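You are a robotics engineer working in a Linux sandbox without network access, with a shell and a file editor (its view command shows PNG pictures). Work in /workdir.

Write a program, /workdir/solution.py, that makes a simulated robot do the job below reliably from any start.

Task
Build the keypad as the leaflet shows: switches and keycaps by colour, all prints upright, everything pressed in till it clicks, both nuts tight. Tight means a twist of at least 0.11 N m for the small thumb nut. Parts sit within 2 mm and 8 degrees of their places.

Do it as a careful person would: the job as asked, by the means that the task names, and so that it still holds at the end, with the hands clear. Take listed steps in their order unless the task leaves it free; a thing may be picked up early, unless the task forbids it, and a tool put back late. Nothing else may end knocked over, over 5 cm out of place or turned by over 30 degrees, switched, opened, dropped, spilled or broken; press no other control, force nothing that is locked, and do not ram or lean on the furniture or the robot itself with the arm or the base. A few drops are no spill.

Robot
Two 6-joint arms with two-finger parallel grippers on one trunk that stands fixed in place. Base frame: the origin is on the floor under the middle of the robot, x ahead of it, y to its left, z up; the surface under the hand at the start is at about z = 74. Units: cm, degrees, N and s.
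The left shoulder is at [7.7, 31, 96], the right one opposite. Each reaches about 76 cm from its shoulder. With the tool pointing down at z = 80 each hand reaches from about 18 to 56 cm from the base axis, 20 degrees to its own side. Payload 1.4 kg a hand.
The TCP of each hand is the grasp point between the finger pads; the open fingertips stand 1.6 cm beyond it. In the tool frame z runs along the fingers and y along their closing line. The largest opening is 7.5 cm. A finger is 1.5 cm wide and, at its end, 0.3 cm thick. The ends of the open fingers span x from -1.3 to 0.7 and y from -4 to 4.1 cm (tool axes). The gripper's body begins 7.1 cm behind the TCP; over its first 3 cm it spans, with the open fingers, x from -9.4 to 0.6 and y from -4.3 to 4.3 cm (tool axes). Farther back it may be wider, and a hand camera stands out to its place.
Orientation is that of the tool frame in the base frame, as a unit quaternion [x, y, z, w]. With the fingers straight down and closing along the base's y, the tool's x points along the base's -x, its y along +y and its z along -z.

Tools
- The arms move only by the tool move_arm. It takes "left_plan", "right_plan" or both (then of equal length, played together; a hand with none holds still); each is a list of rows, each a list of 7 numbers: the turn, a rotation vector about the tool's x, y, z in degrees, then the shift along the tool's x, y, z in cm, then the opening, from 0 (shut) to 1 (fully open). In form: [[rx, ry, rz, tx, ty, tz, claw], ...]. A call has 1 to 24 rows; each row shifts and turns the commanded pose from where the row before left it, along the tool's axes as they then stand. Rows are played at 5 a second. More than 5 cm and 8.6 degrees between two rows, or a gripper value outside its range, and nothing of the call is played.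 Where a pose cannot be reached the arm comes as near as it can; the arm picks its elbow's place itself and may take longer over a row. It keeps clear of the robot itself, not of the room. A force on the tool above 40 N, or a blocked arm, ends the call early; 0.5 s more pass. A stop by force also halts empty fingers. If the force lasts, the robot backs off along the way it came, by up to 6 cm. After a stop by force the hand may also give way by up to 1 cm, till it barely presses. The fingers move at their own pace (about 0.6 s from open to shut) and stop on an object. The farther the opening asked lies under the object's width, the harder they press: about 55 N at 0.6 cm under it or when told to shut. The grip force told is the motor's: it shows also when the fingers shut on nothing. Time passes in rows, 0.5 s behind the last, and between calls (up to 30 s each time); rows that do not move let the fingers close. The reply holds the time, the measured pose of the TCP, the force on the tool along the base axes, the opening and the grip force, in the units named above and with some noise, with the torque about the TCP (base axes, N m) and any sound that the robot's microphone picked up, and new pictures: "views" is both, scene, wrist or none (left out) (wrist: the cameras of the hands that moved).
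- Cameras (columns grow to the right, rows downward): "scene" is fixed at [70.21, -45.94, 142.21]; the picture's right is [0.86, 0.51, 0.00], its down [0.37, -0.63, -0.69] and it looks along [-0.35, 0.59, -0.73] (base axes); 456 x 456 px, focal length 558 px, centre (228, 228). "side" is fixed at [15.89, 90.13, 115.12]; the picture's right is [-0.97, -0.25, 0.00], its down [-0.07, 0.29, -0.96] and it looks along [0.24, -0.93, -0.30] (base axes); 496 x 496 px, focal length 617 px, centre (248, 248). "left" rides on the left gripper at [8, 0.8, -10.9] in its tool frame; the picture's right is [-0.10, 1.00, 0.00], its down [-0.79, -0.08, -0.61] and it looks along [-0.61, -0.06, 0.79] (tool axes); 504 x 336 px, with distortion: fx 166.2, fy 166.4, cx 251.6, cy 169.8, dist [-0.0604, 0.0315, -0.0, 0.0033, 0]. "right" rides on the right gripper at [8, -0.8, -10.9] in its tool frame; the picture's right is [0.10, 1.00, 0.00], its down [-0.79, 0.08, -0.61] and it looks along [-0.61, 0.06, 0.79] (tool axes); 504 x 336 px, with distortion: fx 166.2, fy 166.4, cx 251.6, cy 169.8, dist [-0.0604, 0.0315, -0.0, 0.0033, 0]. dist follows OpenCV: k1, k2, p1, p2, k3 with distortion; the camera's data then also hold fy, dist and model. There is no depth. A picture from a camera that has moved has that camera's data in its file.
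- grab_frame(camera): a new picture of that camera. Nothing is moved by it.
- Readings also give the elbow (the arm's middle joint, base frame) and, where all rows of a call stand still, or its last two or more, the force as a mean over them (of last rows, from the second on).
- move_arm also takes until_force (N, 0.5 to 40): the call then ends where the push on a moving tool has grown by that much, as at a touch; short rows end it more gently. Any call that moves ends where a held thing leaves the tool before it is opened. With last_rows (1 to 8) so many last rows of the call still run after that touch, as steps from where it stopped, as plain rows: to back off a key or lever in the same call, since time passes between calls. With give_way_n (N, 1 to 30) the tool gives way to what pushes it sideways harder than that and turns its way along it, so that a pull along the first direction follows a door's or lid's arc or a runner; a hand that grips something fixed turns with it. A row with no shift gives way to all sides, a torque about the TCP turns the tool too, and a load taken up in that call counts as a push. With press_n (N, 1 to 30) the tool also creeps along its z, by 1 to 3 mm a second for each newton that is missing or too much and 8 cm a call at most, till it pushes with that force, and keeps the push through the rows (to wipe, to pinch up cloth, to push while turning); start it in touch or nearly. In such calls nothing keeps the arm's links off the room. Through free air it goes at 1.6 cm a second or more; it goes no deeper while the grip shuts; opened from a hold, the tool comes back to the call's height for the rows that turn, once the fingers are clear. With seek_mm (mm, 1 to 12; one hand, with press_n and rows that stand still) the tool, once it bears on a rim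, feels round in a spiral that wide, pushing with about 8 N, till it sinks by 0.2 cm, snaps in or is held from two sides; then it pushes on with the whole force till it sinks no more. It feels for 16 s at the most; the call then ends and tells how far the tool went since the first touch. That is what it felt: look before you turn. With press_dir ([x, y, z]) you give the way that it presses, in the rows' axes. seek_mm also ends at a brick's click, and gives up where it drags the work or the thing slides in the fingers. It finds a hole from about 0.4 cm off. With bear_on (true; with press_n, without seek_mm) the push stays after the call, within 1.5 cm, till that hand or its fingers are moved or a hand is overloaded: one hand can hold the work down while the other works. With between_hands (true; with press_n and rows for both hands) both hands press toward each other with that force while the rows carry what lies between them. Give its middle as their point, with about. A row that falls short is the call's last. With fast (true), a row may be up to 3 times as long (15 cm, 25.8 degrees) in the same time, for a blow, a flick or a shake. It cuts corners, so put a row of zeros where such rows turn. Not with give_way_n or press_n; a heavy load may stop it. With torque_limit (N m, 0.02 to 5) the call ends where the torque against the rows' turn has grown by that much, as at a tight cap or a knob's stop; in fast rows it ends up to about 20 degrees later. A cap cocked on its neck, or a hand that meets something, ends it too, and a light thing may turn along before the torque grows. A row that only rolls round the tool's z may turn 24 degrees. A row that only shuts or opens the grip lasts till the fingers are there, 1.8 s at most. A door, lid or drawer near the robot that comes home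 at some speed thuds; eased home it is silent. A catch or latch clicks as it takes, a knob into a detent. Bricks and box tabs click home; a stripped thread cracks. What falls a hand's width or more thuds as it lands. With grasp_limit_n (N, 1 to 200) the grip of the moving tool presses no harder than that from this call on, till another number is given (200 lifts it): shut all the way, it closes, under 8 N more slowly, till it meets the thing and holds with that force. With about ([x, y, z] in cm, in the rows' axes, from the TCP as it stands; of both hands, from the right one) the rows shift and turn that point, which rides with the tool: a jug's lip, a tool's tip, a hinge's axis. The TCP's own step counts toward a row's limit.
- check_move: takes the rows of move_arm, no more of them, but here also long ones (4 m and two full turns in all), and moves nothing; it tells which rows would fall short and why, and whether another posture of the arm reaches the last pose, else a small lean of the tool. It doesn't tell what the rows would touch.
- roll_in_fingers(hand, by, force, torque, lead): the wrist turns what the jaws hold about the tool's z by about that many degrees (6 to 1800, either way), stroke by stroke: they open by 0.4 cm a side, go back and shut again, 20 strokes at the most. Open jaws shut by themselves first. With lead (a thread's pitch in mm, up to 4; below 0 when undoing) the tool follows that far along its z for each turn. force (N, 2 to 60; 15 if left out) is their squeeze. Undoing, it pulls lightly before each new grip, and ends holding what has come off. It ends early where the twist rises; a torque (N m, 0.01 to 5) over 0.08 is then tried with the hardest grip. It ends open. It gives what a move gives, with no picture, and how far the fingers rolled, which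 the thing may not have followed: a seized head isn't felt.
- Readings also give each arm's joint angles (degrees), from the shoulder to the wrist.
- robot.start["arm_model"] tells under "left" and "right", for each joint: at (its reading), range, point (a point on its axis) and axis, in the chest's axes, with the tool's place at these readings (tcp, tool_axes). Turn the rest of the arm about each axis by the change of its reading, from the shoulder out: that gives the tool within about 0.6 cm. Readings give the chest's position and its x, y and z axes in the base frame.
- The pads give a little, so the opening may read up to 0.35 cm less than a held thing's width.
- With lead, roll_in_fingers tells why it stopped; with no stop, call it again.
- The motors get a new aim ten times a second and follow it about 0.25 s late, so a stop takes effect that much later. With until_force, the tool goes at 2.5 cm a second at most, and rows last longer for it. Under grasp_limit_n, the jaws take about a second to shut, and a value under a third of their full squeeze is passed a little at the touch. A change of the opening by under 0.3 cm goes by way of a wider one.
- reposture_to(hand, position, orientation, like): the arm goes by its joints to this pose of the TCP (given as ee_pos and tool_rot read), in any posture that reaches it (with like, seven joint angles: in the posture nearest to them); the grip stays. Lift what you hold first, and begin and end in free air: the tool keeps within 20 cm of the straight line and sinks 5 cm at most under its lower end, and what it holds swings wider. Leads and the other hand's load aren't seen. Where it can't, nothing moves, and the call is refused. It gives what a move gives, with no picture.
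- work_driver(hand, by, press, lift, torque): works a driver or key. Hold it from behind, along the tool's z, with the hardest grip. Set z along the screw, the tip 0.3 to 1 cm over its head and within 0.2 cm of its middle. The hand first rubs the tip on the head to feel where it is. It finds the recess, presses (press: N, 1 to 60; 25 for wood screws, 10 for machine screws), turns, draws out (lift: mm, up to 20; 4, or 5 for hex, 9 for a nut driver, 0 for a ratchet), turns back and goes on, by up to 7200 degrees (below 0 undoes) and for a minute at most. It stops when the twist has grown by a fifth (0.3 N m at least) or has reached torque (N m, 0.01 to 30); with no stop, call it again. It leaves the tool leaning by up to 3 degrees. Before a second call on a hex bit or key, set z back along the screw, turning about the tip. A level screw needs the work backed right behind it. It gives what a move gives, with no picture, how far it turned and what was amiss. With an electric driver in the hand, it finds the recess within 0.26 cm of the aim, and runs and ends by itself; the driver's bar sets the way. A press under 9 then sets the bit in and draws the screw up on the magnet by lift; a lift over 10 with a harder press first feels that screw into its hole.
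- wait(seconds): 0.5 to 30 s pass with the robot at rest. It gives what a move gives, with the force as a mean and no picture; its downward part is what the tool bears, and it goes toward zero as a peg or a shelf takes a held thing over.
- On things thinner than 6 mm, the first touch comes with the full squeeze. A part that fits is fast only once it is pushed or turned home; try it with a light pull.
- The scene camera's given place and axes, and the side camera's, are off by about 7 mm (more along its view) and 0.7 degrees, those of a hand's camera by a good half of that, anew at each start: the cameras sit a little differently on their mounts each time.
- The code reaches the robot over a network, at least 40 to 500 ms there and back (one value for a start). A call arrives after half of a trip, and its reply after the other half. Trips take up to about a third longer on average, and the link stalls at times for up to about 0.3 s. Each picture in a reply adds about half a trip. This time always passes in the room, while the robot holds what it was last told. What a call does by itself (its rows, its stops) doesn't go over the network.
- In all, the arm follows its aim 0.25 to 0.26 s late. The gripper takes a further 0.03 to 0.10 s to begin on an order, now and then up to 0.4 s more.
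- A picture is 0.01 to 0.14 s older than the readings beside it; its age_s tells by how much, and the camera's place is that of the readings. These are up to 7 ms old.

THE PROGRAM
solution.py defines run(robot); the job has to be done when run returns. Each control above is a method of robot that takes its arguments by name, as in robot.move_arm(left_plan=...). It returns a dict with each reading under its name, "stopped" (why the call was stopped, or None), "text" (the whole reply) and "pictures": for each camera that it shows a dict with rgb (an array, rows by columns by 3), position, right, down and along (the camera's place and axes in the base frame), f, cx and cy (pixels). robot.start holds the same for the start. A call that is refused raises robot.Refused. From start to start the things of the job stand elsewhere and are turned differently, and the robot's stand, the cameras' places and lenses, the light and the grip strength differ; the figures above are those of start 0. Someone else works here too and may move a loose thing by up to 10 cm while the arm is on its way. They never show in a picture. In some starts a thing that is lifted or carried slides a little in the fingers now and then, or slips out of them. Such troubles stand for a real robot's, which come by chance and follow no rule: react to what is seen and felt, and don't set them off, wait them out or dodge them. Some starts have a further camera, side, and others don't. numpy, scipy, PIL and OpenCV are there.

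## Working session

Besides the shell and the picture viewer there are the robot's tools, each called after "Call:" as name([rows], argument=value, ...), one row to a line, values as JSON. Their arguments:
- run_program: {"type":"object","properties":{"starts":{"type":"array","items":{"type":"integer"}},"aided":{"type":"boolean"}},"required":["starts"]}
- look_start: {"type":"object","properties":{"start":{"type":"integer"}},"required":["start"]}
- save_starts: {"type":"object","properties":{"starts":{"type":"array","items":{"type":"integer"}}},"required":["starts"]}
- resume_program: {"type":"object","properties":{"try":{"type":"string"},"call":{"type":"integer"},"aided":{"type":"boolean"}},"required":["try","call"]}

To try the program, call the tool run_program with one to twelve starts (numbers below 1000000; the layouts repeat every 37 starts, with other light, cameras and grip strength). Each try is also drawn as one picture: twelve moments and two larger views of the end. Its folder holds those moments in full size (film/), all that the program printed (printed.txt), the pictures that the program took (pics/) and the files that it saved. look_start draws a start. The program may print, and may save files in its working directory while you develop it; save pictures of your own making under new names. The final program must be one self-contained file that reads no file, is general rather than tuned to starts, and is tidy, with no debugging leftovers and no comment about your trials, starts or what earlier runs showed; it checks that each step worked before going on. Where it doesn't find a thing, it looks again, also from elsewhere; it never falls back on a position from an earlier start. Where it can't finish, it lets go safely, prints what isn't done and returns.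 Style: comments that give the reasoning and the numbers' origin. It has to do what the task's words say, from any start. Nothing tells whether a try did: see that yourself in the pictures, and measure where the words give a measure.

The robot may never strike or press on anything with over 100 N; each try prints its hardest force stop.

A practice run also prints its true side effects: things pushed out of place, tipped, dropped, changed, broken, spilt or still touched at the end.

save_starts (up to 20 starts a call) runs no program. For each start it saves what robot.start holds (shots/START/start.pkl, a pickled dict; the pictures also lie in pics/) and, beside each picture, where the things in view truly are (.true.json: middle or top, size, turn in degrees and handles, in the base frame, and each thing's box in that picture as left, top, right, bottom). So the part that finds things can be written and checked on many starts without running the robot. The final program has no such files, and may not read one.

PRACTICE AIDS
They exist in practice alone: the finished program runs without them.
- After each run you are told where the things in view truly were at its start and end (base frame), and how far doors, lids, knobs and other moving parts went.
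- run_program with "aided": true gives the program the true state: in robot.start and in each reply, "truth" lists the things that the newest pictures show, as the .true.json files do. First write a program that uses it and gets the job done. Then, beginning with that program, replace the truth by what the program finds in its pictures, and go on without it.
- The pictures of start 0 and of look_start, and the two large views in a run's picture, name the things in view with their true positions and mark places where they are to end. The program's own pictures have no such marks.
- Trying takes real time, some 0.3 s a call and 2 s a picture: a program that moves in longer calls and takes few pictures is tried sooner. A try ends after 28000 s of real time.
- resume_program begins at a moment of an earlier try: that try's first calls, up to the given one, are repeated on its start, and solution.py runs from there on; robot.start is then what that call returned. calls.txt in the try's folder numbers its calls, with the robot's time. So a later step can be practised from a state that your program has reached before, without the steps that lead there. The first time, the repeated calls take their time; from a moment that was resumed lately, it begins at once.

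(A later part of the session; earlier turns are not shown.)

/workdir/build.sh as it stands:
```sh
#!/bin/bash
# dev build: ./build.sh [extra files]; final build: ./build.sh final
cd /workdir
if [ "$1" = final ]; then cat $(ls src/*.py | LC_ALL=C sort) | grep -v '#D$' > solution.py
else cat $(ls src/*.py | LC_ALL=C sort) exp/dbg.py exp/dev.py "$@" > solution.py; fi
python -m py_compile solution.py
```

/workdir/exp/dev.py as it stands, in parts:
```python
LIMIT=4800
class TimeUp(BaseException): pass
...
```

Call:
run_program(starts=[34,71,108,27,29,30,32,33,35,25,28,31])

```text
start 34: the program ran to its end; ended at 122 s after 45 calls; force stops 0; side effects: none; picture: runs/036_start34/film.png
truly, at the start (base frame, cm): keypad base middle [44.8, -1.2, 75.7], turned 105.0 degrees; keypad circuit board middle [57.0, 1.2, 75.0], turned -86.0 degrees; switch plate middle [32.4, -12.1, 75.4], turned -85.0 degrees; small thumb nut middle [55.9, 16.1, 74.5], turned -53.0 degrees; black knob middle [28.8, -0.7, 74.7], turned -6.0 degrees; small thumb nut middle [52.6, -24.2, 74.5], turned -141.0 degrees; black knob middle [60.8, -23.3, 74.7], turned 2.0 degrees; blue display module middle [63.5, 4.5, 74.6], turned 71.0 degrees; purple controller module middle [63.2, 19.7, 74.8], turned 20.0 degrees; blue key switch middle [38.7, 19.8, 74.8], turned -99.0 degrees; blue keycap middle [57.9, -16.8, 74.5], turned 89.0 degrees; green key switch middle [33.6, -0.9, 74.8], turned -80.0 degrees; green keycap middle [56.4, -11.9, 74.5], turned -66.0 degrees; yellow key switch middle [51.0, 12.9, 74.8], turned -80.0 degrees; yellow keycap middle [50.7, -15.8, 74.5], turned -2.0 degrees; orange key switch middle [45.6, 12.9, 74.8], turned 34.0 degrees
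truly, at the end (base frame, cm): keypad base middle [44.8, -1.2, 75.7], turned 105.0 degrees; keypad circuit board middle [57.0, 1.2, 75.0], turned -86.0 degrees; switch plate middle [32.4, -12.1, 75.4], turned -85.0 degrees; small thumb nut middle [55.9, 16.1, 74.5], turned -53.0 degrees; black knob middle [28.8, -0.7, 74.7], turned -6.0 degrees; small thumb nut middle [52.6, -24.2, 74.5], turned -141.0 degrees; black knob middle [60.8, -23.3, 74.7], turned 2.0 degrees; blue display module middle [63.5, 4.5, 74.6], turned 71.0 degrees; purple controller module middle [63.2, 19.7, 74.8], turned 20.0 degrees; blue key switch middle [38.7, 19.8, 74.8], turned -99.0 degrees; blue keycap middle [57.9, -16.8, 74.5], turned 89.0 degrees; green key switch middle [33.6, -0.9, 74.8], turned -80.0 degrees; green keycap middle [56.4, -11.9, 74.5], turned -66.0 degrees; yellow key switch middle [51.0, 12.9, 74.8], turned -80.0 degrees; yellow keycap middle [50.7, -15.8, 74.5], turned -2.0 degrees; orange key switch middle [45.6, 12.9, 74.8], turned 34.0 degrees
missing [('switch', 'white'), ('cap', 'orange')] worst [(1.4, 'display', True, [63.0, 6.0]), (1.0, 'controller', True, [62.0, 22.0]), (0.9, 'knob', True, [61.0, -22.0])]
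The keypad is built.

start 71: the program ran to its end; ended at 100 s after 45 calls; force stops 0; side effects: none; picture: runs/036_start71/film.png
truly, at the start (base frame, cm): keypad base middle [44.8, -1.2, 75.7], turned 105.0 degrees; keypad circuit board middle [57.0, 1.2, 75.0], turned -86.0 degrees; switch plate middle [32.4, -12.1, 75.4], turned -85.0 degrees; small thumb nut middle [55.9, 16.1, 74.5], turned -53.0 degrees; black knob middle [28.8, -0.7, 74.7], turned -6.0 degrees; small thumb nut middle [52.6, -24.2, 74.5], turned -141.0 degrees; black knob middle [60.8, -23.3, 74.7], turned 2.0 degrees; blue display module middle [63.5, 4.5, 74.6], turned 71.0 degrees; purple controller module middle [63.2, 19.7, 74.8], turned 20.0 degrees; blue key switch middle [38.7, 19.8, 74.8], turned -99.0 degrees; blue keycap middle [57.9, -16.8, 74.5], turned 89.0 degrees; green key switch middle [33.6, -0.9, 74.8], turned -80.0 degrees; green keycap middle [56.4, -11.9, 74.5], turned -66.0 degrees; yellow key switch middle [51.0, 12.9, 74.8], turned -80.0 degrees; yellow keycap middle [50.7, -15.8, 74.5], turned -2.0 degrees; orange key switch middle [45.6, 12.9, 74.8], turned 34.0 degrees
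truly, at the end (base frame, cm): keypad base middle [44.8, -1.2, 75.7], turned 105.0 degrees; keypad circuit board middle [57.0, 1.2, 75.0], turned -86.0 degrees; switch plate middle [32.4, -12.1, 75.4], turned -85.0 degrees; small thumb nut middle [55.9, 16.1, 74.5], turned -53.0 degrees; black knob middle [28.8, -0.7, 74.7], turned -6.0 degrees; small thumb nut middle [52.6, -24.2, 74.5], turned -141.0 degrees; black knob middle [60.8, -23.3, 74.7], turned 2.0 degrees; blue display module middle [63.5, 4.5, 74.6], turned 71.0 degrees; purple controller module middle [63.2, 19.7, 74.8], turned 20.0 degrees; blue key switch middle [38.7, 19.8, 74.8], turned -99.0 degrees; blue keycap middle [57.9, -16.8, 74.5], turned 89.0 degrees; green key switch middle [33.6, -0.9, 74.8], turned -80.0 degrees; green keycap middle [56.4, -11.9, 74.5], turned -66.0 degrees; yellow key switch middle [51.0, 12.9, 74.8], turned -80.0 degrees; yellow keycap middle [50.7, -15.8, 74.5], turned -2.0 degrees; orange key switch middle [45.6, 12.9, 74.8], turned 34.0 degrees
missing [('switch', 'white'), ('cap', 'orange')] worst [(1.4, 'display', True, [63.0, 6.0]), (1.3, 'controller', True, [62.0, 22.0]), (1.0, 'knob', True, [61.0, -22.0])]
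The keypad is built.

start 108: the program ran to its end; ended at 213 s after 111 calls; force stops 0; side effects: none; picture: runs/036_start108/film.png
truly, at the start (base frame, cm): keypad base middle [44.8, -1.2, 75.7], turned 105.0 degrees; keypad circuit board middle [57.0, 1.2, 75.0], turned -86.0 degrees; switch plate middle [32.4, -12.1, 75.4], turned -85.0 degrees; small thumb nut middle [55.9, 16.1, 74.5], turned -53.0 degrees; black knob middle [28.8, -0.7, 74.7], turned -6.0 degrees; small thumb nut middle [52.6, -24.2, 74.5], turned -141.0 degrees; black knob middle [60.8, -23.3, 74.7], turned 2.0 degrees; blue display module middle [63.5, 4.5, 74.6], turned 71.0 degrees; purple controller module middle [63.2, 19.7, 74.8], turned 20.0 degrees; blue key switch middle [38.7, 19.8, 74.8], turned -99.0 degrees; blue keycap middle [57.9, -16.8, 74.5], turned 89.0 degrees; green key switch middle [33.6, -0.9, 74.8], turned -80.0 degrees; green keycap middle [56.4, -11.9, 74.5], turned -66.0 degrees; yellow key switch middle [51.0, 12.9, 74.8], turned -80.0 degrees; yellow keycap middle [50.7, -15.8, 74.5], turned -2.0 degrees; orange key switch middle [45.6, 12.9, 74.8], turned 34.0 degrees
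truly, at the end (base frame, cm): keypad base middle [44.8, -1.2, 75.7], turned 105.0 degrees; keypad circuit board middle [57.0, 1.2, 75.0], turned -86.0 degrees; switch plate middle [32.4, -12.1, 75.4], turned -85.0 degrees; small thumb nut middle [55.9, 16.1, 74.5], turned -53.0 degrees; black knob middle [28.8, -0.7, 74.7], turned -6.0 degrees; small thumb nut middle [52.6, -24.2, 74.5], turned -141.0 degrees; black knob middle [60.8, -23.3, 74.7], turned 2.0 degrees; blue display module middle [63.5, 4.5, 74.6], turned 71.0 degrees; purple controller module middle [63.2, 19.7, 74.8], turned 20.0 degrees; blue key switch middle [38.7, 19.8, 74.8], turned -99.0 degrees; blue keycap middle [57.9, -16.8, 74.5], turned 89.0 degrees; green key switch middle [33.6, -0.9, 74.8], turned -80.0 degrees; green keycap middle [56.4, -11.9, 74.5], turned -66.0 degrees; yellow key switch middle [51.0, 12.9, 74.8], turned -80.0 degrees; yellow keycap middle [50.7, -15.8, 74.5], turned -2.0 degrees; orange key switch middle [45.6, 12.9, 74.8], turned 34.0 degrees
missing [('switch', 'white')] worst [(43.5, 'orange cap', np.False_, [51.0, -30.0]), (1.4, 'display', True, [63.0, 6.0]), (1.0, 'controller', True, [62.0, 22.0])]
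moved orange cap
The keypad is built.

start 27: the program ran to its end; ended at 98 s after 43 calls; force stops 0; side effects: none; picture: runs/036_start27/film.png
truly, at the start (base frame, cm): keypad base middle [46.0, 7.8, 75.7], turned -90.0 degrees; keypad circuit board middle [32.3, 17.8, 76.2], turned -114.0 degrees; switch plate middle [32.4, -3.8, 75.4], turned -84.0 degrees; small thumb nut middle [61.6, 17.6, 74.5], turned -64.0 degrees; black knob middle [49.7, 24.5, 74.7], turned 31.0 degrees; small thumb nut middle [61.1, -3.3, 74.5], turned -85.0 degrees; black knob middle [39.3, -0.1, 74.7], turned 140.0 degrees; blue display module middle [60.4, 7.6, 74.6], turned -158.0 degrees; purple controller module middle [65.8, -14.7, 74.8], turned 179.0 degrees; blue key switch middle [53.0, 17.8, 74.8], turned 17.0 degrees; blue keycap middle [52.2, 1.9, 74.5], turned 8.0 degrees; green key switch middle [43.3, 24.2, 74.8], turned -69.0 degrees; green keycap middle [56.3, -4.4, 74.5], turned 88.0 degrees; yellow key switch middle [49.2, 30.4, 74.8], turned 111.0 degrees; yellow keycap middle [48.8, -7.2, 74.5], turned -117.0 degrees; orange key switch middle [53.7, 8.9, 74.8], turned 95.0 degrees
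truly, at the end (base frame, cm): keypad base middle [46.0, 7.8, 75.7], turned -90.0 degrees; keypad circuit board middle [32.3, 17.8, 76.2], turned -114.0 degrees; switch plate middle [32.4, -3.8, 75.4], turned -84.0 degrees; small thumb nut middle [61.6, 17.6, 74.5], turned -64.0 degrees; black knob middle [49.7, 24.5, 74.7], turned 31.0 degrees; small thumb nut middle [61.1, -3.3, 74.5], turned -85.0 degrees; black knob middle [39.3, -0.1, 74.7], turned 140.0 degrees; blue display module middle [60.4, 7.6, 74.6], turned -158.0 degrees; purple controller module middle [65.8, -14.7, 74.8], turned 179.0 degrees; blue key switch middle [53.0, 17.8, 74.8], turned 17.0 degrees; blue keycap middle [52.2, 1.9, 74.5], turned 8.0 degrees; green key switch middle [43.3, 24.2, 74.8], turned -69.0 degrees; green keycap middle [56.3, -4.4, 74.5], turned 88.0 degrees; yellow key switch middle [49.2, 30.4, 74.8], turned 111.0 degrees; yellow keycap middle [48.8, -7.2, 74.5], turned -117.0 degrees; orange key switch middle [53.7, 8.9, 74.8], turned 95.0 degrees
missing [] worst [(3.6, 'yellow switch', True, [50.0, 31.0]), (2.7, 'blue cap', True, [53.0, 2.0]), (1.6, 'display', True, [61.0, 8.0])]
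The keypad is built.

start 29: the program ran to its end; ended at 92 s after 41 calls; force stops 0; side effects: none; picture: runs/036_start29/film.png
truly, at the start (base frame, cm): keypad base middle [43.6, -1.3, 75.7], turned -77.0 degrees; keypad circuit board middle [30.7, 10.7, 76.2], turned -95.0 degrees; switch plate middle [32.3, -11.8, 75.4], turned 97.0 degrees; small thumb nut middle [57.0, 5.3, 74.5], turned 146.0 degrees; black knob middle [63.4, 3.1, 74.7], turned 106.0 degrees; small thumb nut middle [56.7, -22.1, 74.5], turned -98.0 degrees; black knob middle [61.8, -16.5, 74.7], turned -128.0 degrees; blue display module middle [54.6, -10.7, 74.6], turned -162.0 degrees; purple controller module middle [56.1, -2.0, 74.8], turned 116.0 degrees; blue key switch middle [57.2, 17.9, 74.8], turned 108.0 degrees; blue keycap middle [43.6, -20.1, 74.5], turned -84.0 degrees; green key switch middle [48.0, 15.0, 74.8], turned -103.0 degrees; green keycap middle [47.9, -13.9, 74.5], turned -94.0 degrees; yellow key switch middle [59.8, 11.1, 74.8], turned 106.0 degrees; yellow keycap middle [39.7, -13.6, 74.5], turned 160.0 degrees; orange key switch middle [39.9, 11.7, 74.8], turned -107.0 degrees
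truly, at the end (base frame, cm): keypad base middle [43.6, -1.3, 75.7], turned -77.0 degrees; keypad circuit board middle [30.7, 10.7, 76.2], turned -95.0 degrees; switch plate middle [32.3, -11.8, 75.4], turned 97.0 degrees; small thumb nut middle [57.0, 5.3, 74.5], turned 146.0 degrees; black knob middle [63.4, 3.1, 74.7], turned 106.0 degrees; small thumb nut middle [56.7, -22.1, 74.5], turned -98.0 degrees; black knob middle [61.8, -16.5, 74.7], turned -128.0 degrees; blue display module middle [54.6, -10.7, 74.6], turned -162.0 degrees; purple controller module middle [56.1, -2.0, 74.8], turned 116.0 degrees; blue key switch middle [57.2, 17.9, 74.8], turned 108.0 degrees; blue keycap middle [43.6, -20.1, 74.5], turned -84.0 degrees; green key switch middle [48.0, 15.0, 74.8], turned -103.0 degrees; green keycap middle [47.9, -13.9, 74.5], turned -94.0 degrees; yellow key switch middle [59.8, 11.1, 74.8], turned 106.0 degrees; yellow keycap middle [39.7, -13.6, 74.5], turned 160.0 degrees; orange key switch middle [39.9, 11.7, 74.8], turned -107.0 degrees
missing [] worst [(2.1, 'knob', True, [64.0, 1.0]), (1.8, 'white switch', True, [64.0, -3.0]), (1.3, 'yellow switch', True, [60.0, 10.0])]
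The keypad is built.

start 30: the program ran to its end; ended at 91 s after 41 calls; force stops 0; side effects: none; picture: runs/036_start30/film.png
truly, at the start (base frame, cm): keypad base middle [49.1, -7.5, 75.7], turned -86.0 degrees; keypad circuit board middle [31.1, 1.1, 76.2], turned 94.0 degrees; switch plate middle [37.6, -26.9, 75.3], turned 5.0 degrees; small thumb nut middle [66.0, 16.7, 74.5], turned -101.0 degrees; black knob middle [56.9, -11.7, 74.7], turned 101.0 degrees; small thumb nut middle [61.0, -25.0, 74.5], turned -163.0 degrees; black knob middle [55.5, -16.3, 74.7], turned -149.0 degrees; blue display module middle [50.3, 13.6, 74.6], turned 158.0 degrees; purple controller module middle [59.4, -4.1, 74.8], turned -114.0 degrees; blue key switch middle [50.3, 4.8, 74.8], turned -54.0 degrees; blue keycap middle [50.8, -20.0, 74.5], turned 83.0 degrees; green key switch middle [51.1, 8.9, 74.8], turned -66.0 degrees; green keycap middle [40.7, -7.1, 74.5], turned -96.0 degrees; yellow key switch middle [62.0, 14.0, 74.8], turned -34.0 degrees; yellow keycap middle [41.7, -19.8, 74.5], turned 108.0 degrees; orange key switch middle [45.9, 6.3, 74.8], turned 70.0 degrees
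truly, at the end (base frame, cm): keypad base middle [49.1, -7.5, 75.7], turned -86.0 degrees; keypad circuit board middle [31.1, 1.1, 76.2], turned 94.0 degrees; switch plate middle [37.6, -26.9, 75.3], turned 5.0 degrees; small thumb nut middle [66.0, 16.7, 74.5], turned -101.0 degrees; black knob middle [56.9, -11.7, 74.7], turned 101.0 degrees; small thumb nut middle [61.0, -25.0, 74.5], turned -163.0 degrees; black knob middle [55.5, -16.3, 74.7], turned -149.0 degrees; blue display module middle [50.3, 13.6, 74.6], turned 158.0 degrees; purple controller module middle [59.4, -4.1, 74.8], turned -114.0 degrees; blue key switch middle [50.3, 4.8, 74.8], turned -54.0 degrees; blue keycap middle [50.8, -20.0, 74.5], turned 83.0 degrees; green key switch middle [51.1, 8.9, 74.8], turned -66.0 degrees; green keycap middle [40.7, -7.1, 74.5], turned -96.0 degrees; yellow key switch middle [62.0, 14.0, 74.8], turned -34.0 degrees; yellow keycap middle [41.7, -19.8, 74.5], turned 108.0 degrees; orange key switch middle [45.9, 6.3, 74.8], turned 70.0 degrees
missing [('cap', 'white')] worst [(6.1, 'red cap', np.False_, [55.0, -30.0]), (4.7, 'yellow switch', True, [62.0, 14.0]), (1.8, 'nut', True, [66.0, 17.0])]
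The keypad is built.

start 32: the program ran to its end; ended at 117 s after 44 calls; force stops 0; side effects: none; picture: runs/036_start32/film.png
truly, at the start (base frame, cm): keypad base middle [46.1, 3.4, 75.7], turned -90.0 degrees; keypad circuit board middle [31.6, 10.9, 76.2], turned -73.0 degrees; switch plate middle [32.1, -14.4, 75.4], turned 69.0 degrees; small thumb nut middle [54.1, 21.0, 74.5], turned -69.0 degrees; black knob middle [58.4, 15.4, 74.7], turned 172.0 degrees; small thumb nut middle [57.0, -12.2, 74.5], turned 52.0 degrees; black knob middle [55.7, -19.7, 74.7], turned 15.0 degrees; blue display module middle [58.9, 9.1, 74.6], turned 89.0 degrees; purple controller module middle [54.9, -1.8, 74.8], turned -78.0 degrees; blue key switch middle [44.4, 24.6, 74.8], turned -168.0 degrees; blue keycap middle [54.8, -7.0, 74.5], turned -115.0 degrees; green key switch middle [40.3, 0.1, 74.8], turned -139.0 degrees; green keycap middle [50.9, -11.2, 74.5], turned -82.0 degrees; yellow key switch middle [51.0, 24.8, 74.8], turned -100.0 degrees; yellow keycap middle [45.6, -11.3, 74.5], turned 40.0 degrees; orange key switch middle [54.5, 3.3, 74.8], turned 78.0 degrees
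truly, at the end (base frame, cm): keypad base middle [46.1, 3.4, 75.7], turned -90.0 degrees; keypad circuit board middle [31.6, 10.9, 76.2], turned -73.0 degrees; switch plate middle [32.1, -14.4, 75.4], turned 69.0 degrees; small thumb nut middle [54.1, 21.0, 74.5], turned -69.0 degrees; black knob middle [58.4, 15.4, 74.7], turned 172.0 degrees; small thumb nut middle [57.0, -12.2, 74.5], turned 52.0 degrees; black knob middle [55.7, -19.7, 74.7], turned 15.0 degrees; blue display module middle [58.9, 9.1, 74.6], turned 89.0 degrees; purple controller module middle [54.9, -1.8, 74.8], turned -78.0 degrees; blue key switch middle [44.4, 24.6, 74.8], turned -168.0 degrees; blue keycap middle [54.8, -7.0, 74.5], turned -115.0 degrees; green key switch middle [40.3, 0.1, 74.8], turned -139.0 degrees; green keycap middle [50.9, -11.2, 74.5], turned -82.0 degrees; yellow key switch middle [51.0, 24.8, 74.8], turned -100.0 degrees; yellow keycap middle [45.6, -11.3, 74.5], turned 40.0 degrees; orange key switch middle [54.5, 3.3, 74.8], turned 78.0 degrees
missing [('switch', 'white')] worst [(1.6, 'knob', True, [56.0, -19.0]), (1.3, 'orange switch', True, [54.0, 4.0]), (1.3, 'display', True, [59.0, 10.0])]
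The keypad is built.

start 33: the program ran to its end; ended at 421 s after 263 calls; force stops 0; side effects: none; picture: runs/036_start33/film.png
truly, at the start (base frame, cm): keypad base middle [41.0, 2.8, 75.7], turned -90.0 degrees; keypad circuit board middle [29.4, 20.2, 76.2], turned 18.0 degrees; switch plate middle [39.8, -14.0, 75.5], turned 29.0 degrees; small thumb nut middle [58.3, 14.4, 74.5], turned 141.0 degrees; black knob middle [47.1, 1.2, 74.7], turned -124.0 degrees; small thumb nut middle [56.2, -12.4, 74.5], turned 37.0 degrees; black knob middle [58.0, -4.8, 74.7], turned 2.0 degrees; blue display module middle [35.4, -13.8, 74.6], turned -70.0 degrees; purple controller module middle [50.0, -4.0, 74.8], turned -121.0 degrees; blue key switch middle [54.2, 17.7, 74.8], turned 169.0 degrees; blue keycap middle [50.6, -10.4, 74.5], turned -105.0 degrees; green key switch middle [34.4, 5.0, 74.8], turned 2.0 degrees; green keycap middle [40.5, -10.1, 74.5], turned -87.0 degrees; yellow key switch middle [46.6, 24.4, 74.8], turned -109.0 degrees; yellow keycap middle [34.8, -7.8, 74.5], turned 36.0 degrees; orange key switch middle [47.9, 12.6, 74.8], turned -69.0 degrees
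truly, at the end (base frame, cm): keypad base middle [41.0, 2.8, 75.7], turned -90.0 degrees; keypad circuit board middle [29.2, 20.2, 76.2], turned 8.0 degrees; switch plate middle [43.1, -14.2, 74.9], turned 48.0 degrees; small thumb nut middle [58.3, 14.4, 74.5], turned 141.0 degrees; black knob middle [47.1, 1.2, 74.7], turned -124.0 degrees; small thumb nut middle [56.2, -12.4, 74.5], turned 37.0 degrees; black knob middle [58.0, -4.8, 74.7], turned 2.0 degrees; blue display module middle [36.0, -13.6, 74.6], turned -99.0 degrees; purple controller module middle [50.0, -4.0, 74.8], turned -121.0 degrees; blue key switch middle [54.2, 17.7, 74.8], turned 169.0 degrees; blue keycap middle [51.8, -9.6, 74.5], turned -115.0 degrees; green key switch middle [34.4, 5.0, 74.8], turned 2.0 degrees; green keycap middle [40.0, 16.2, 74.5], turned -60.0 degrees; yellow key switch middle [46.6, 24.4, 74.8], turned -109.0 degrees; yellow keycap middle [34.8, -7.8, 74.5], turned 36.0 degrees; orange key switch middle [47.9, 12.6, 74.8], turned -69.0 degrees
missing [('switch', 'white'), ('cap', 'red')] worst [(inf, 'display', np.False_, [36.0, -24.0]), (15.9, 'green cap', np.False_, [39.0, -11.0]), (8.2, 'red switch', np.False_, [32.0, 25.0])]
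moved red switch
moved green cap
TIME UP

start 35: the program ran to its end; ended at 104 s after 42 calls; force stops 0; side effects: none; picture: runs/036_start35/film.png
truly, at the start (base frame, cm): keypad base middle [44.1, 3.7, 75.7], turned -94.0 degrees; keypad circuit board middle [31.7, 14.8, 76.2], turned -78.0 degrees; switch plate middle [43.4, -10.4, 74.9], turned -179.0 degrees; small thumb nut middle [54.3, 14.0, 74.5], turned -61.0 degrees; black knob middle [56.8, 5.2, 74.7], turned -50.0 degrees; small thumb nut middle [62.4, -13.1, 74.5], turned 169.0 degrees; black knob middle [57.1, -1.0, 74.7], turned 172.0 degrees; blue display module middle [56.4, 23.8, 74.6], turned -54.0 degrees; purple controller module middle [63.6, 14.0, 74.8], turned -172.0 degrees; blue key switch middle [59.8, 18.2, 74.8], turned -106.0 degrees; blue keycap middle [52.7, 4.0, 74.5], turned -161.0 degrees; green key switch middle [41.2, 16.9, 74.8], turned -111.0 degrees; green keycap middle [53.7, -11.3, 74.5], turned -120.0 degrees; yellow key switch middle [48.4, 20.9, 74.8], turned -160.0 degrees; yellow keycap middle [49.2, -11.6, 74.5], turned 129.0 degrees; orange key switch middle [44.7, 16.7, 74.8], turned -81.0 degrees
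truly, at the end (base frame, cm): keypad base middle [44.1, 3.7, 75.7], turned -94.0 degrees; keypad circuit board middle [31.7, 14.8, 76.2], turned -78.0 degrees; switch plate middle [43.4, -10.4, 74.9], turned -179.0 degrees; small thumb nut middle [54.3, 14.0, 74.5], turned -61.0 degrees; black knob middle [56.8, 5.2, 74.7], turned -50.0 degrees; small thumb nut middle [62.4, -13.1, 74.5], turned 169.0 degrees; black knob middle [57.1, -1.0, 74.7], turned 172.0 degrees; blue display module middle [56.4, 23.8, 74.6], turned -54.0 degrees; purple controller module middle [63.6, 14.0, 74.8], turned -172.0 degrees; blue key switch middle [59.8, 18.2, 74.8], turned -106.0 degrees; blue keycap middle [52.7, 4.0, 74.5], turned -161.0 degrees; green key switch middle [41.2, 16.9, 74.8], turned -111.0 degrees; green keycap middle [53.7, -11.3, 74.5], turned -120.0 degrees; yellow key switch middle [48.4, 20.9, 74.8], turned -160.0 degrees; yellow keycap middle [49.2, -11.6, 74.5], turned 129.0 degrees; orange key switch middle [44.7, 16.7, 74.8], turned -81.0 degrees
missing [('cap', 'yellow')] worst [(6.7, 'green cap', True, [53.0, -12.0]), (1.3, 'controller', True, [64.0, 13.0]), (1.3, 'white cap', True, [47.0, -20.0])]
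The keypad is built.

start 25: the program ran to its end; ended at 435 s after 276 calls; force stops 0; side effects: none; picture: runs/036_start25/film.png
truly, at the start (base frame, cm): keypad base middle [36.5, 9.3, 75.7], turned -89.0 degrees; keypad circuit board middle [29.1, -8.2, 76.1], turned 176.0 degrees; switch plate middle [50.7, 20.1, 75.1], turned -102.0 degrees; small thumb nut middle [51.3, 28.8, 74.7], turned -108.0 degrees; black knob middle [47.2, 6.5, 74.7], turned -159.0 degrees; small thumb nut middle [42.8, 2.3, 74.5], turned -94.0 degrees; black knob middle [55.8, -8.5, 74.7], turned 165.0 degrees; blue display module middle [54.1, 7.0, 74.6], turned -18.0 degrees; purple controller module middle [51.2, -0.1, 74.8], turned -16.0 degrees; blue key switch middle [39.9, 28.7, 74.8], turned 89.0 degrees; blue keycap middle [55.9, -3.8, 74.5], turned 52.0 degrees; green key switch middle [43.0, 16.5, 74.8], turned 18.0 degrees; green keycap middle [46.0, -2.6, 74.5], turned 141.0 degrees; yellow key switch middle [47.9, 15.6, 74.8], turned -56.0 degrees; yellow keycap middle [40.2, -5.1, 74.5], turned 92.0 degrees; orange key switch middle [43.2, 11.4, 74.8], turned -117.0 degrees
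truly, at the end (base frame, cm): keypad base middle [36.5, 9.3, 75.7], turned -89.0 degrees; keypad circuit board middle [29.1, -8.2, 76.1], turned 176.0 degrees; switch plate middle [50.7, 20.1, 75.1], turned -102.0 degrees; small thumb nut middle [51.3, 28.8, 74.7], turned -108.0 degrees; black knob middle [47.2, 6.5, 74.7], turned -159.0 degrees; small thumb nut middle [42.8, 2.3, 74.5], turned -94.0 degrees; black knob middle [55.8, -8.5, 74.7], turned 165.0 degrees; blue display module middle [54.1, 7.0, 74.6], turned -18.0 degrees; purple controller module middle [51.2, -0.1, 74.8], turned -16.0 degrees; blue key switch middle [39.9, 28.7, 74.8], turned 89.0 degrees; blue keycap middle [55.9, -3.8, 74.5], turned 52.0 degrees; green key switch middle [43.0, 16.5, 74.8], turned 18.0 degrees; green keycap middle [46.0, -2.6, 74.5], turned 141.0 degrees; yellow key switch middle [47.9, 15.6, 74.8], turned -56.0 degrees; yellow keycap middle [40.2, -5.1, 74.5], turned 92.0 degrees; orange key switch middle [43.2, 11.4, 74.8], turned -117.0 degrees
missing [('nut', 'brass')] worst [(inf, 'yellow switch', np.False_, [57.0, -46.0]), (2.0, 'white switch', True, [58.0, 20.0]), (1.0, 'blue cap', True, [58.0, -3.0])]
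Not finished: the yellow switch is nowhere to be seen. Still to do: green board, white plate, brass nut, brass nut, navy display, purple controller, blue switch, green switch, yellow switch, orange switch, red switch, white switch, blue cap, green cap, yellow cap, orange cap, red cap, white cap, black knob, black knob

start 28: the program ran to its end; ended at 100 s after 43 calls; force stops 0; side effects: none; picture: runs/036_start28/film.png
truly, at the start (base frame, cm): keypad base middle [41.4, 4.3, 75.7], turned -87.0 degrees; keypad circuit board middle [24.7, 1.8, 76.2], turned -118.0 degrees; switch plate middle [33.4, -15.6, 75.4], turned -20.0 degrees; small thumb nut middle [55.8, 18.7, 74.5], turned 94.0 degrees; black knob middle [56.8, 25.2, 74.7], turned -171.0 degrees; small thumb nut middle [56.9, -17.0, 74.5], turned -64.0 degrees; black knob middle [53.9, 3.8, 74.7], turned -172.0 degrees; blue display module middle [58.1, -3.8, 74.6], turned 145.0 degrees; purple controller module middle [52.1, -1.4, 74.8], turned -144.0 degrees; blue key switch middle [52.6, 22.7, 74.8], turned 138.0 degrees; blue keycap middle [51.2, -7.7, 74.5], turned -50.0 degrees; green key switch middle [37.2, 19.3, 74.8], turned 95.0 degrees; green keycap middle [34.7, -10.0, 74.5], turned -79.0 degrees; yellow key switch middle [50.1, 13.9, 74.8], turned 116.0 degrees; yellow keycap middle [35.6, -6.2, 74.5], turned 81.0 degrees; orange key switch middle [44.3, 16.7, 74.8], turned -110.0 degrees
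truly, at the end (base frame, cm): keypad base middle [41.4, 4.3, 75.7], turned -87.0 degrees; keypad circuit board middle [24.7, 1.8, 76.2], turned -118.0 degrees; switch plate middle [33.4, -15.6, 75.4], turned -20.0 degrees; small thumb nut middle [55.8, 18.7, 74.5], turned 94.0 degrees; black knob middle [56.8, 25.2, 74.7], turned -171.0 degrees; small thumb nut middle [56.9, -17.0, 74.5], turned -64.0 degrees; black knob middle [53.9, 3.8, 74.7], turned -172.0 degrees; blue display module middle [58.1, -3.8, 74.6], turned 145.0 degrees; purple controller module middle [52.1, -1.4, 74.8], turned -144.0 degrees; blue key switch middle [52.6, 22.7, 74.8], turned 138.0 degrees; blue keycap middle [51.2, -7.7, 74.5], turned -50.0 degrees; green key switch middle [37.2, 19.3, 74.8], turned 95.0 degrees; green keycap middle [34.7, -10.0, 74.5], turned -79.0 degrees; yellow key switch middle [50.1, 13.9, 74.8], turned 116.0 degrees; yellow keycap middle [35.6, -6.2, 74.5], turned 81.0 degrees; orange key switch middle [44.3, 16.7, 74.8], turned -110.0 degrees
missing [('switch', 'white')] worst [(1.4, 'display', True, [59.0, -3.0]), (0.7, 'controller', True, [53.0, -1.0]), (0.6, 'orange cap', True, [56.0, -9.0])]
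The keypad is built.

start 31: the program ran to its end; ended at 174 s after 91 calls; force stops 0; side effects: none; picture: runs/036_start31/film.png
truly, at the start (base frame, cm): keypad base middle [42.4, 10.2, 75.7], turned -90.0 degrees; keypad circuit board middle [23.8, 16.1, 76.2], turned 126.0 degrees; switch plate middle [39.5, -9.1, 75.4], turned -158.0 degrees; small thumb nut middle [61.2, 24.6, 74.5], turned 145.0 degrees; black knob middle [54.8, 10.9, 74.7], turned 156.0 degrees; small thumb nut middle [56.6, -1.8, 74.5], turned -104.0 degrees; black knob middle [51.3, 5.4, 74.7], turned -64.0 degrees; blue display module middle [53.6, -7.2, 74.6], turned -59.0 degrees; purple controller module middle [56.8, 27.9, 74.8], turned -122.0 degrees; blue key switch middle [35.8, 28.5, 74.8], turned -57.0 degrees; blue keycap middle [58.2, 4.4, 74.5], turned -46.0 degrees; green key switch middle [32.1, 16.0, 74.8], turned -97.0 degrees; green keycap middle [40.6, -2.2, 74.5], turned -82.0 degrees; yellow key switch middle [47.4, 29.7, 74.8], turned -68.0 degrees; yellow keycap middle [35.4, 0.7, 74.5], turned -132.0 degrees; orange key switch middle [35.8, 10.5, 74.8], turned -9.0 degrees
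truly, at the end (base frame, cm): keypad base middle [42.4, 10.2, 75.7], turned -90.0 degrees; keypad circuit board middle [23.8, 16.1, 76.2], turned 126.0 degrees; switch plate middle [39.5, -9.9, 75.3], turned -158.0 degrees; small thumb nut middle [61.2, 24.6, 74.5], turned 145.0 degrees; black knob middle [54.8, 10.9, 74.7], turned 156.0 degrees; small thumb nut middle [56.6, -1.8, 74.5], turned -104.0 degrees; black knob middle [51.3, 5.4, 74.7], turned -64.0 degrees; blue display module middle [53.6, -7.2, 74.6], turned -59.0 degrees; purple controller module middle [56.8, 27.9, 74.8], turned -122.0 degrees; blue key switch middle [35.8, 28.5, 74.8], turned -57.0 degrees; blue keycap middle [58.2, 4.4, 74.5], turned -46.0 degrees; green key switch middle [32.1, 16.0, 74.8], turned -97.0 degrees; green keycap middle [40.6, -2.2, 74.5], turned -82.0 degrees; yellow key switch middle [47.4, 29.7, 74.8], turned -68.0 degrees; yellow keycap middle [35.4, 0.7, 74.5], turned -132.0 degrees; orange key switch middle [35.8, 10.5, 74.8], turned -9.0 degrees
missing [('cap', 'orange')] worst [(inf, 'white cap', True, [37.0, -7.0]), (2.6, 'yellow switch', True, [48.0, 29.0]), (2.6, 'controller', np.False_, [57.0, 27.0])]
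moved white cap
The keypad is built.
```

```bash
cd /workdir; for s in 108 31 33; do echo "== $s"; grep -vE "lowered|in hand" runs/036_start$s/log.txt | cut -c1-210 | head -70; cat runs/036_start$s/texts.txt | head; done
```

```text
== 108
  adopt plate [32.13 -11.68 75.17 yaw -82.8 tilt 0.7]
  adopt board [56.57 2.61 73.84 yaw -84.1 tilt 0.5]
  adopt base [44.23 -0.24 74.07 yaw 106.1 tilt 0.7]
  adopt orange cap [50.55 -30.65 74.00 yaw 31.5 tilt 0.0] 0.74
  missing [('switch', 'white')]
  plan plate cost 2.72 right 180 -16 (0, 0, 0) direct
  plan board cost 13.85 left 30 24 (-6.0, 1.5, 0) ('via', '[44.27 -0.04 75.73 yaw 16.7 tilt 0.1]', 'right', 0, 8, -4)
  identify orange cap -> orange cap 0.67 votes [0.66 0.7  0.7  0.68]
PART orange cap [50.46 -30.37 74.00 yaw 25.4 tilt 0.0] [n 44 t 112 real 219 cpu 34 loose 0]
  identify orange cap -> orange cap 0.91 votes [1.99 1.97 2.09 1.85]
  CRAMPED orange cap 29.14 [n 53 t 126 real 236 cpu 35 loose 0]
  shove orange cap 12.06 right 255 8 [ 50.48 -32.53  74.  ] [ 50.42 -27.93  74.  ]
  TROUBLE the orange cap lay too close among other things [n 69 t 151 real 261 cpu 37 loose 0]
  search cap orange [ 50.41 -26.59  74.  ] 0
  adopt orange cap [50.21 -26.52 74.00 yaw 7.1 tilt 0.0] 1.08
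PART orange cap [50.21 -26.52 74.00 yaw 7.1 tilt 0.0] [n 76 t 162 real 275 cpu 37 loose 0]
  plan orange cap cost 4.15 right 90 -24 (0, 0, 0) ('via', '[37.60 -0.20 74.00 yaw -150.0 tilt 0.0]', 'left', 180, 8, 0)
  identify orange cap -> orange cap 0.97 votes [3.05 2.9  3.56 2.86]
  TROUBLE the print of the orange cap points another way [n 82 t 170 real 283 cpu 39 loose 0]
PART orange cap [50.29 -26.61 74.00 yaw 7.5 tilt 0.0] [n 83 t 171 real 285 cpu 39 loose 0]
  plan orange cap cost 4.25 right 270 -24 (0, 0, 0) ('via', '[37.60 -0.20 74.00 yaw 30.0 tilt 0.0]', 'right', 0, 8, 0)
  identify orange cap -> orange cap 0.81 votes [4.98 4.59 5.76 4.61]
  grip 1.70 off [-0.09  0.11  0.08] F [1.  0.4 1.4]
  set down [39.51 -11.38 73.99 yaw 30.7 tilt 1.8] [n 104 t 200 real 323 cpu 41 loose 0]
END [n 107 t 204 real 329 cpu 41 loose 0]
38 68.4 check_move ['left hand would fall short: row 4, 5, 6, 7, 8 (row 4: the arm would meet the other arm; short by 4.2 cm and 4.0 degrees; no clear posture reaches the last pose from here; it does with the tool turned by [-14.0, 0.0, -5.0] degrees about the base axes)']
== 31
  adopt plate [38.95 -10.16 75.25 yaw -158.6 tilt 1.3]
  adopt board [23.58 15.67 75.22 yaw 124.6 tilt 0.4]
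  adopt base [42.21 9.37 74.02 yaw -90.7 tilt 0.6]
  adopt nut [61.18 23.30 74.00 yaw -0.0 tilt 0.0] 0.50
  adopt controller [56.88 27.18 74.00 yaw 50.7 tilt 0.0] 0.44
  missing [('cap', 'orange')]
  plan plate cost 4.25 left 0 -8 (0, 0, 0) direct
  plan board cost 8.65 left 180 0 (-4, 0, 0) direct
PART white cap [36.88 -6.56 74.00 yaw 73.7 tilt 0.0] [n 39 t 89 real 206 cpu 27 loose 0]
  identify white cap -> white cap 1.04 votes [3.25 2.   4.15 1.95]
  CRAMPED white cap inf [n 49 t 111 real 224 cpu 28 loose 0]
  shove white cap 14.14 right 300 8 [39.03 -5.92 74.  ] [34.57 -7.04 74.  ]
  TROUBLE the white cap lay too close among other things [n 61 t 129 real 246 cpu 31 loose 0]
  search cap white [33.26 -7.37 74.  ] 0
  adopt white cap [34.60 -6.26 74.00 yaw 68.9 tilt 0.0] 1.10
PART white cap [34.60 -6.26 74.00 yaw 68.9 tilt 0.0] [n 68 t 138 real 255 cpu 31 loose 0]
  plan white cap cost 2.31 left 0 16 (0, 0, 0) direct
  identify white cap -> white cap 0.99 votes [1.95 1.26 2.69 1.26]
  grip 1.70 off [-0.12  0.11 -0.02] F [0.9 0.2 1.9]
  set down [42.17 22.01 73.97 yaw -0.4 tilt 0.4] [n 84 t 162 real 288 cpu 34 loose 0]
END [n 87 t 166 real 293 cpu 34 loose 0]
34 63.0 check_move ['left hand would fall short: row 4, 5, 6, 7, 8 (row 4: the arm would meet the other arm; short by 12.7 cm and 27.0 degrees; no clear posture reaches the last pose from here)']
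69 137.8 check_move ['left hand would fall short: row 4, 5, 6, 7, 8 (row 4: the arm would meet the other arm; short by 13.0 cm and 23.0 degrees; no clear posture reaches the last pose from here)']
== 33
  adopt plate [37.99 -15.01 75.42 yaw 27.9 tilt 1.9]
  adopt board [27.92 19.72 75.21 yaw 17.3 tilt 1.3]
  adopt base [39.38 2.00 74.05 yaw -90.6 tilt 0.4]
  adopt red switch [32.17 24.63 74.00 yaw 54.7 tilt 0.0] 0.75
  adopt white cap [54.46 7.77 74.00 yaw 5.2 tilt 0.0] 0.69
  adopt green cap [38.68 -11.02 74.00 yaw 0.7 tilt 0.0] 0.63
  adopt display [35.41 -24.15 74.00 yaw 178.9 tilt 0.0] 0.41
  missing [('switch', 'white'), ('cap', 'red')]
  plan plate cost 11.71 right 0 16 (4, 0, 0) ('via', '[39.62 2.08 75.93 yaw -0.8 tilt 0.1]', 'left', 0, -16, -4)
  plan board cost 5.56 left 0 0 (0, 0, 0) direct
  identify red switch -> red switch 0.70 votes [0.]
  stray! red switch 0.69 [32.49 24.63 74.09 yaw 57.0 tilt 3.4] [n 52 t 112 real 252 cpu 40 loose 0]
PART red switch [32.48 24.58 74.02 yaw 56.4 tilt 0.0] [n 52 t 112 real 252 cpu 40 loose 0]
  identify red switch -> red switch 0.95 votes [0.]
  CRAMPED red switch 7.91 [n 61 t 125 real 265 cpu 40 loose 0]
  plan red switch cost 9.39 left 270 16 (0, 0, 0) direct
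  identify red switch -> red switch 0.60 votes [0.]
  grip 1.53 off [-0.05 -0.04  0.03] F [-0.4 -0.5  1.2]
  TROUBLE the red switch has slipped [n 71 t 140 real 285 cpu 44 loose 0]
  set down [42.12 19.32 73.97 yaw 30.1 tilt 0.5] [n 76 t 148 real 294 cpu 44 loose 0]
PART red switch [42.12 19.32 74.00 yaw 30.1 tilt 0.0] [n 79 t 151 real 298 cpu 44 loose 0]
  plan red switch cost 0.00 left 0 0 (0, 0, 0) direct
  identify red switch -> red cap 0.35 votes [0.]
  NOT THERE red switch [41.92 19.49 74.00 yaw 44.0 tilt 0.0] {'plate': (0.0, 0), 'board': (0.15, 14), 'base': (0.62, 66)}
  TROUBLE the red switch is not where it was [n 83 t 156 real 304 cpu 46 loose 0]
  search switch red [41.92 19.49 74.  ] 0
  stray? red switch 0.20 [26.64 35.17 74.45 yaw -99.6 tilt 43.7]
  search switch red [28.  8.] 0
  stray? red switch 0.73 [42.30 20.00 74.74 yaw -41.5 tilt 102.0]
  stray! red switch 0.81 [42.24 20.02 74.83 yaw -37.6 tilt 100.5] [n 105 t 187 real 341 cpu 49 loose 0]
  right red switch cost 8.69 left 180 0.25 39 -32 tilt 100.47 -> 29.47
  grip 1.46 off [ 0.03 -0.04  0.05] F [-1.7 -0.7  2.5]
  set down [42.77 19.48 75.15 yaw 61.9 tilt 70.9] [n 121 t 209 real 371 cpu 50 loose 0]
  TROUBLE the red switch had fallen [n 124 t 213 real 376 cpu 50 loose 0]
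  search switch red [42.77 19.48 74.69] 0
  adopt red switch [42.15 18.00 74.00 yaw 68.3 tilt 0.0] 0.76
  identify red switch -> red switch 0.97 votes [0.]
PART red switch [42.18 17.98 74.00 yaw 66.3 tilt 0.0] [n 134 t 226 real 390 cpu 51 loose 0]
  plan red switch cost 0.00 left 0 0 (0, 0, 0) direct
  identify red switch -> red switch 1.00 votes [0.]
  grip 1.45 off [-0.02  0.05  0.05] F [-0.4 -0.4  0.4]
  set down [42.67 18.97 74.05 yaw 0.4 tilt 0.5] [n 148 t 244 real 414 cpu 53 loose 0]
  identify green cap -> green cap 0.52 votes [0. 0. 0. 0.]
PART green cap [38.82 -10.75 74.00 yaw 2.8 tilt 0.0] [n 155 t 255 real 427 cpu 53 loose 0]
  identify green cap -> green cap 0.44 votes [0. 0. 0. 0.]
  CRAMPED green cap 14.45 [n 164 t 269 real 441 cpu 54 loose 0]
  plan green cap cost 16.99 left 270 24 (0, 0, 0) ('via', '[39.20 15.80 74.00 yaw 30.0 tilt 0.0]', 'left', 0, 0, 0)
  identify green cap -> green cap 0.85 votes [0. 0. 0. 0.]
  TROUBLE a finger stands on something [n 178 t 288 real 465 cpu 58 loose 0]
PART green cap [38.92 -10.66 74.00 yaw 4.2 tilt 0.0] [n 179 t 289 real 467 cpu 58 loose 0]
  identify green cap -> green cap 1.11 votes [0. 0. 0. 0.]
  CRAMPED green cap 16.57 [n 190 t 307 real 487 cpu 59 loose 0]
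  plan green cap cost 19.11 left 270 24 (0, 0, 0) ('via', '[39.20 15.80 74.00 yaw 30.0 tilt 0.0]', 'left', 0, 0, 0)
  identify green cap -> green cap 1.02 votes [0. 0. 0. 0.]
  grip 1.68 off [-0.1   0.02  0.06] F [-1.2  1.4  1.2]
  refit 0.66 51 -> 0.86 67 [0.28 0.04 0.02]
  set down [38.69 15.82 73.85 yaw 29.7 tilt 0.7] [n 207 t 333 real 522 cpu 64 loose 0]
  identify display -> display 0.42 votes [0.55 0.  ]
  NOT THERE display [35.67 -23.73 73.96 yaw 179.0 tilt 0.0] {'plate': (0.26, 63), 'board': (0.34, 41), 'base': (0.83, 156)}
  adopt white switch [60.41 -45.51 74.00 yaw 61.3 tilt 0.0] 0.80
  adopt display [51.11 -41.28 74.00 yaw 90.1 tilt 0.0] 0.40
  identify display -> display 0.32 votes [0.   0.05]
  NOT THERE display [51.34 -41.44 74.00 yaw 89.3 tilt 0.0] {'plate': (0.0, 0), 'base': (0.0, 0)}
  adopt display [56.62 -41.73 74.00 yaw 166.2 tilt 0.0] 0.56
  NOT THERE display [56.62 -41.73 74.00 yaw 166.2 tilt 0.0] {'plate': (0.0, 0), 'base': (0.0, 0)}
  search display navy [42.77 19.48 74.69] 0
  stray? display 0.61 [30.05 43.03 77.36 yaw 176.5 tilt 60.7]
  stray! display 0.06 [30.08 46.87 74.48 yaw 4.3 tilt 66.1] [n 236 t 378 real 572 cpu 69 loose 0]
  search display navy [41.82 19.46 73.93] 0
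  stray? display 0.29 [57.92 32.43 76.27 yaw 132.3 tilt 13.9]
165 269.0 check_move ['left hand would fall short: row 4, 5, 6, 7, 8 (row 4: the arm would meet the other arm; short by 16.4 cm and 21.0 degrees; no clear posture reaches the last pose from here)']
180 288.9 check_move ['right hand would fall short: row 3, 4 (row 3: the arm would meet the other arm; short by 5.3 cm and 4.0 degrees; no clear posture reaches the last pose from here)']
191 307.2 check_move ['left hand would fall short: row 4, 5, 6, 7, 8 (row 4: the arm would meet the other arm; short by 16.9 cm and 22.0 degrees; no clear posture reaches the last pose from here)']
```

```bash
cd /workdir; for s in 34 71 27 29 30 32 35 25 28; do echo "== $s"; grep -E "plan|adopt|refit|TROUBLE|missing" runs/036_start$s/log.txt | cut -c1-190 | head -16; done
```

```text
== 34
  adopt plate [32.12 -11.66 75.23 yaw -82.9 tilt 0.2]
  adopt board [56.49 2.72 73.89 yaw -84.3 tilt 0.8]
  adopt base [44.25 -0.19 74.03 yaw 106.1 tilt 1.1]
  missing [('switch', 'white'), ('cap', 'orange')]
  refit 0.57 74 -> 0.78 99 [ 0.03 -0.36  0.07]
  plan plate cost 2.90 right 180 -16 (0, 0, 0) direct
  plan board cost 14.67 left 30 24 (-6.0, 1.5, 0) ('via', '[44.31 -0.02 75.73 yaw 16.7 tilt 0.1]', 'right', 0, 16, -4)
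== 71
  adopt plate [32.19 -11.72 75.18 yaw -82.9 tilt 0.7]
  adopt board [56.61 2.76 73.84 yaw -84.0 tilt 0.6]
  adopt base [44.35 -0.18 74.00 yaw 106.2 tilt 0.9]
  missing [('switch', 'white'), ('cap', 'orange')]
  plan plate cost 2.72 right 180 -16 (0, 0, 0) direct
  plan board cost 13.92 left 30 24 (-6.0, 1.5, 0) ('via', '[44.28 -0.06 75.73 yaw 16.7 tilt 0.1]', 'right', 0, 8, -4)
== 27
  adopt plate [32.87 -3.72 75.51 yaw -83.7 tilt 0.6]
  adopt board [32.88 18.15 75.21 yaw -114.3 tilt 0.5]
  adopt base [46.59 8.04 74.11 yaw -90.1 tilt 0.6]
  adopt nut [62.44 17.90 74.00 yaw 0.0 tilt 0.0] 0.63
  missing []
  plan plate cost 3.15 left 0 0 (0, 0, 0) direct
  plan board cost 5.68 left 0 0 (0, 0, 0) direct
== 29
  adopt plate [32.07 -12.61 75.29 yaw 96.0 tilt 1.7]
  adopt board [30.99 10.25 75.21 yaw -96.7 tilt 2.1]
  adopt base [43.66 -2.29 74.22 yaw -78.0 tilt 0.5]
  adopt nut [57.44 4.27 74.00 yaw 0.0 tilt 0.0] 0.77
  adopt red switch [52.15 1.12 74.00 yaw 65.3 tilt 0.0] 0.57
  missing []
  plan plate cost 3.77 right 0 -16 (0, 0, 0) direct
  plan board cost 6.39 left 0 8 (0, 0, 0) direct
== 30
  adopt plate [37.04 -26.96 75.29 yaw 5.5 tilt 8.1]
  adopt board [30.28 1.13 75.45 yaw 94.3 tilt 1.8]
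  adopt base [48.49 -7.42 74.05 yaw -85.1 tilt 0.7]
  adopt orange cap [61.76 -20.80 74.00 yaw -24.2 tilt 0.0] 0.75
  adopt red cap [54.09 -29.80 74.00 yaw 46.6 tilt 0.0] 0.65
  adopt nut [60.42 -24.86 74.00 yaw 0.0 tilt 0.0] 0.62
  missing [('cap', 'white')]
  plan plate cost 5.93 right 0 -16 (0, 0, 0) direct
  plan board cost 6.58 right 0 0 (0, 0, 0) direct
== 32
  adopt plate [31.84 -14.54 75.45 yaw 69.7 tilt 0.6]
  adopt board [31.07 10.92 75.32 yaw -71.7 tilt 0.8]
  adopt base [45.76 3.74 74.09 yaw -89.6 tilt 0.5]
  adopt blue switch [43.77 25.02 74.00 yaw 12.7 tilt 0.0] 0.74
  missing [('switch', 'white')]
  plan plate cost 10.11 right 0 8 (-4, 0, 0) ('via', '[45.94 3.98 75.94 yaw 0.7 tilt 0.2]', 'left', 0, -8, -4)
  plan board cost 7.02 left 0 8 (0, 0, 0) direct
== 35
  adopt plate [42.92 -10.87 74.82 yaw -179.3 tilt 4.8]
  adopt board [31.34 14.82 75.13 yaw -78.8 tilt 0.6]
  adopt base [43.70 3.49 74.12 yaw -94.8 tilt 0.5]
  missing [('cap', 'yellow')]
  refit 0.00 0 -> 0.45 5 [ 0.88 -0.04  0.  ]
  plan plate cost 3.10 right 180 16 (0, 0, 0) direct
  plan board cost 6.14 left 0 0 (0, 0, 0) direct
== 25
  adopt plate [52.52 20.52 74.78 yaw -101.6 tilt 13.7]
  adopt board [30.79 -8.30 75.21 yaw 176.4 tilt 10.2]
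  adopt base [38.19 9.73 74.15 yaw -88.3 tilt 0.1]
  adopt yellow switch [55.88 -46.07 74.00 yaw 58.5 tilt 0.0] 0.53
  missing [('nut', 'brass')]
  plan plate cost 12.03 left 180 0 (4, 0, 8) ('via', '[38.48 9.74 75.95 yaw -178.1 tilt 0.2]', 'right', 180, 16, 4)
  plan board cost 6.42 right 180 8 (0, 0, 0) direct
  adopt nut [56.86 -45.65 74.00 yaw 0.0 tilt 0.0] 0.77
  refit 0.52 45 -> 0.84 75 [-0.58  0.74  0.02]
  refit 0.00 0 -> 0.16 7 [-0.02  0.35  0.  ]
== 28
  adopt plate [33.42 -15.52 75.37 yaw -19.4 tilt 2.1]
  adopt board [24.65 1.93 75.29 yaw -116.8 tilt 4.8]
  adopt base [41.41 4.66 74.09 yaw -86.8 tilt 0.1]
  adopt white cap [49.84 6.93 74.00 yaw 28.8 tilt 0.0] 0.62
  missing [('switch', 'white')]
  plan plate cost 3.63 left 0 16 (0, 0, 0) direct
  plan board cost 7.15 left 0 0 (-4, 0, 0) direct
```

```bash
cd /workdir; sed -i 's/^LIMIT=4800/LIMIT=4200/' exp/dev.py; ./build.sh; rm -rf old/src_037; cp -r src old/src_037; grep -c "" solution.py; grep -n "^LIMIT" solution.py
```

```text
2664
2617:LIMIT=4200
```

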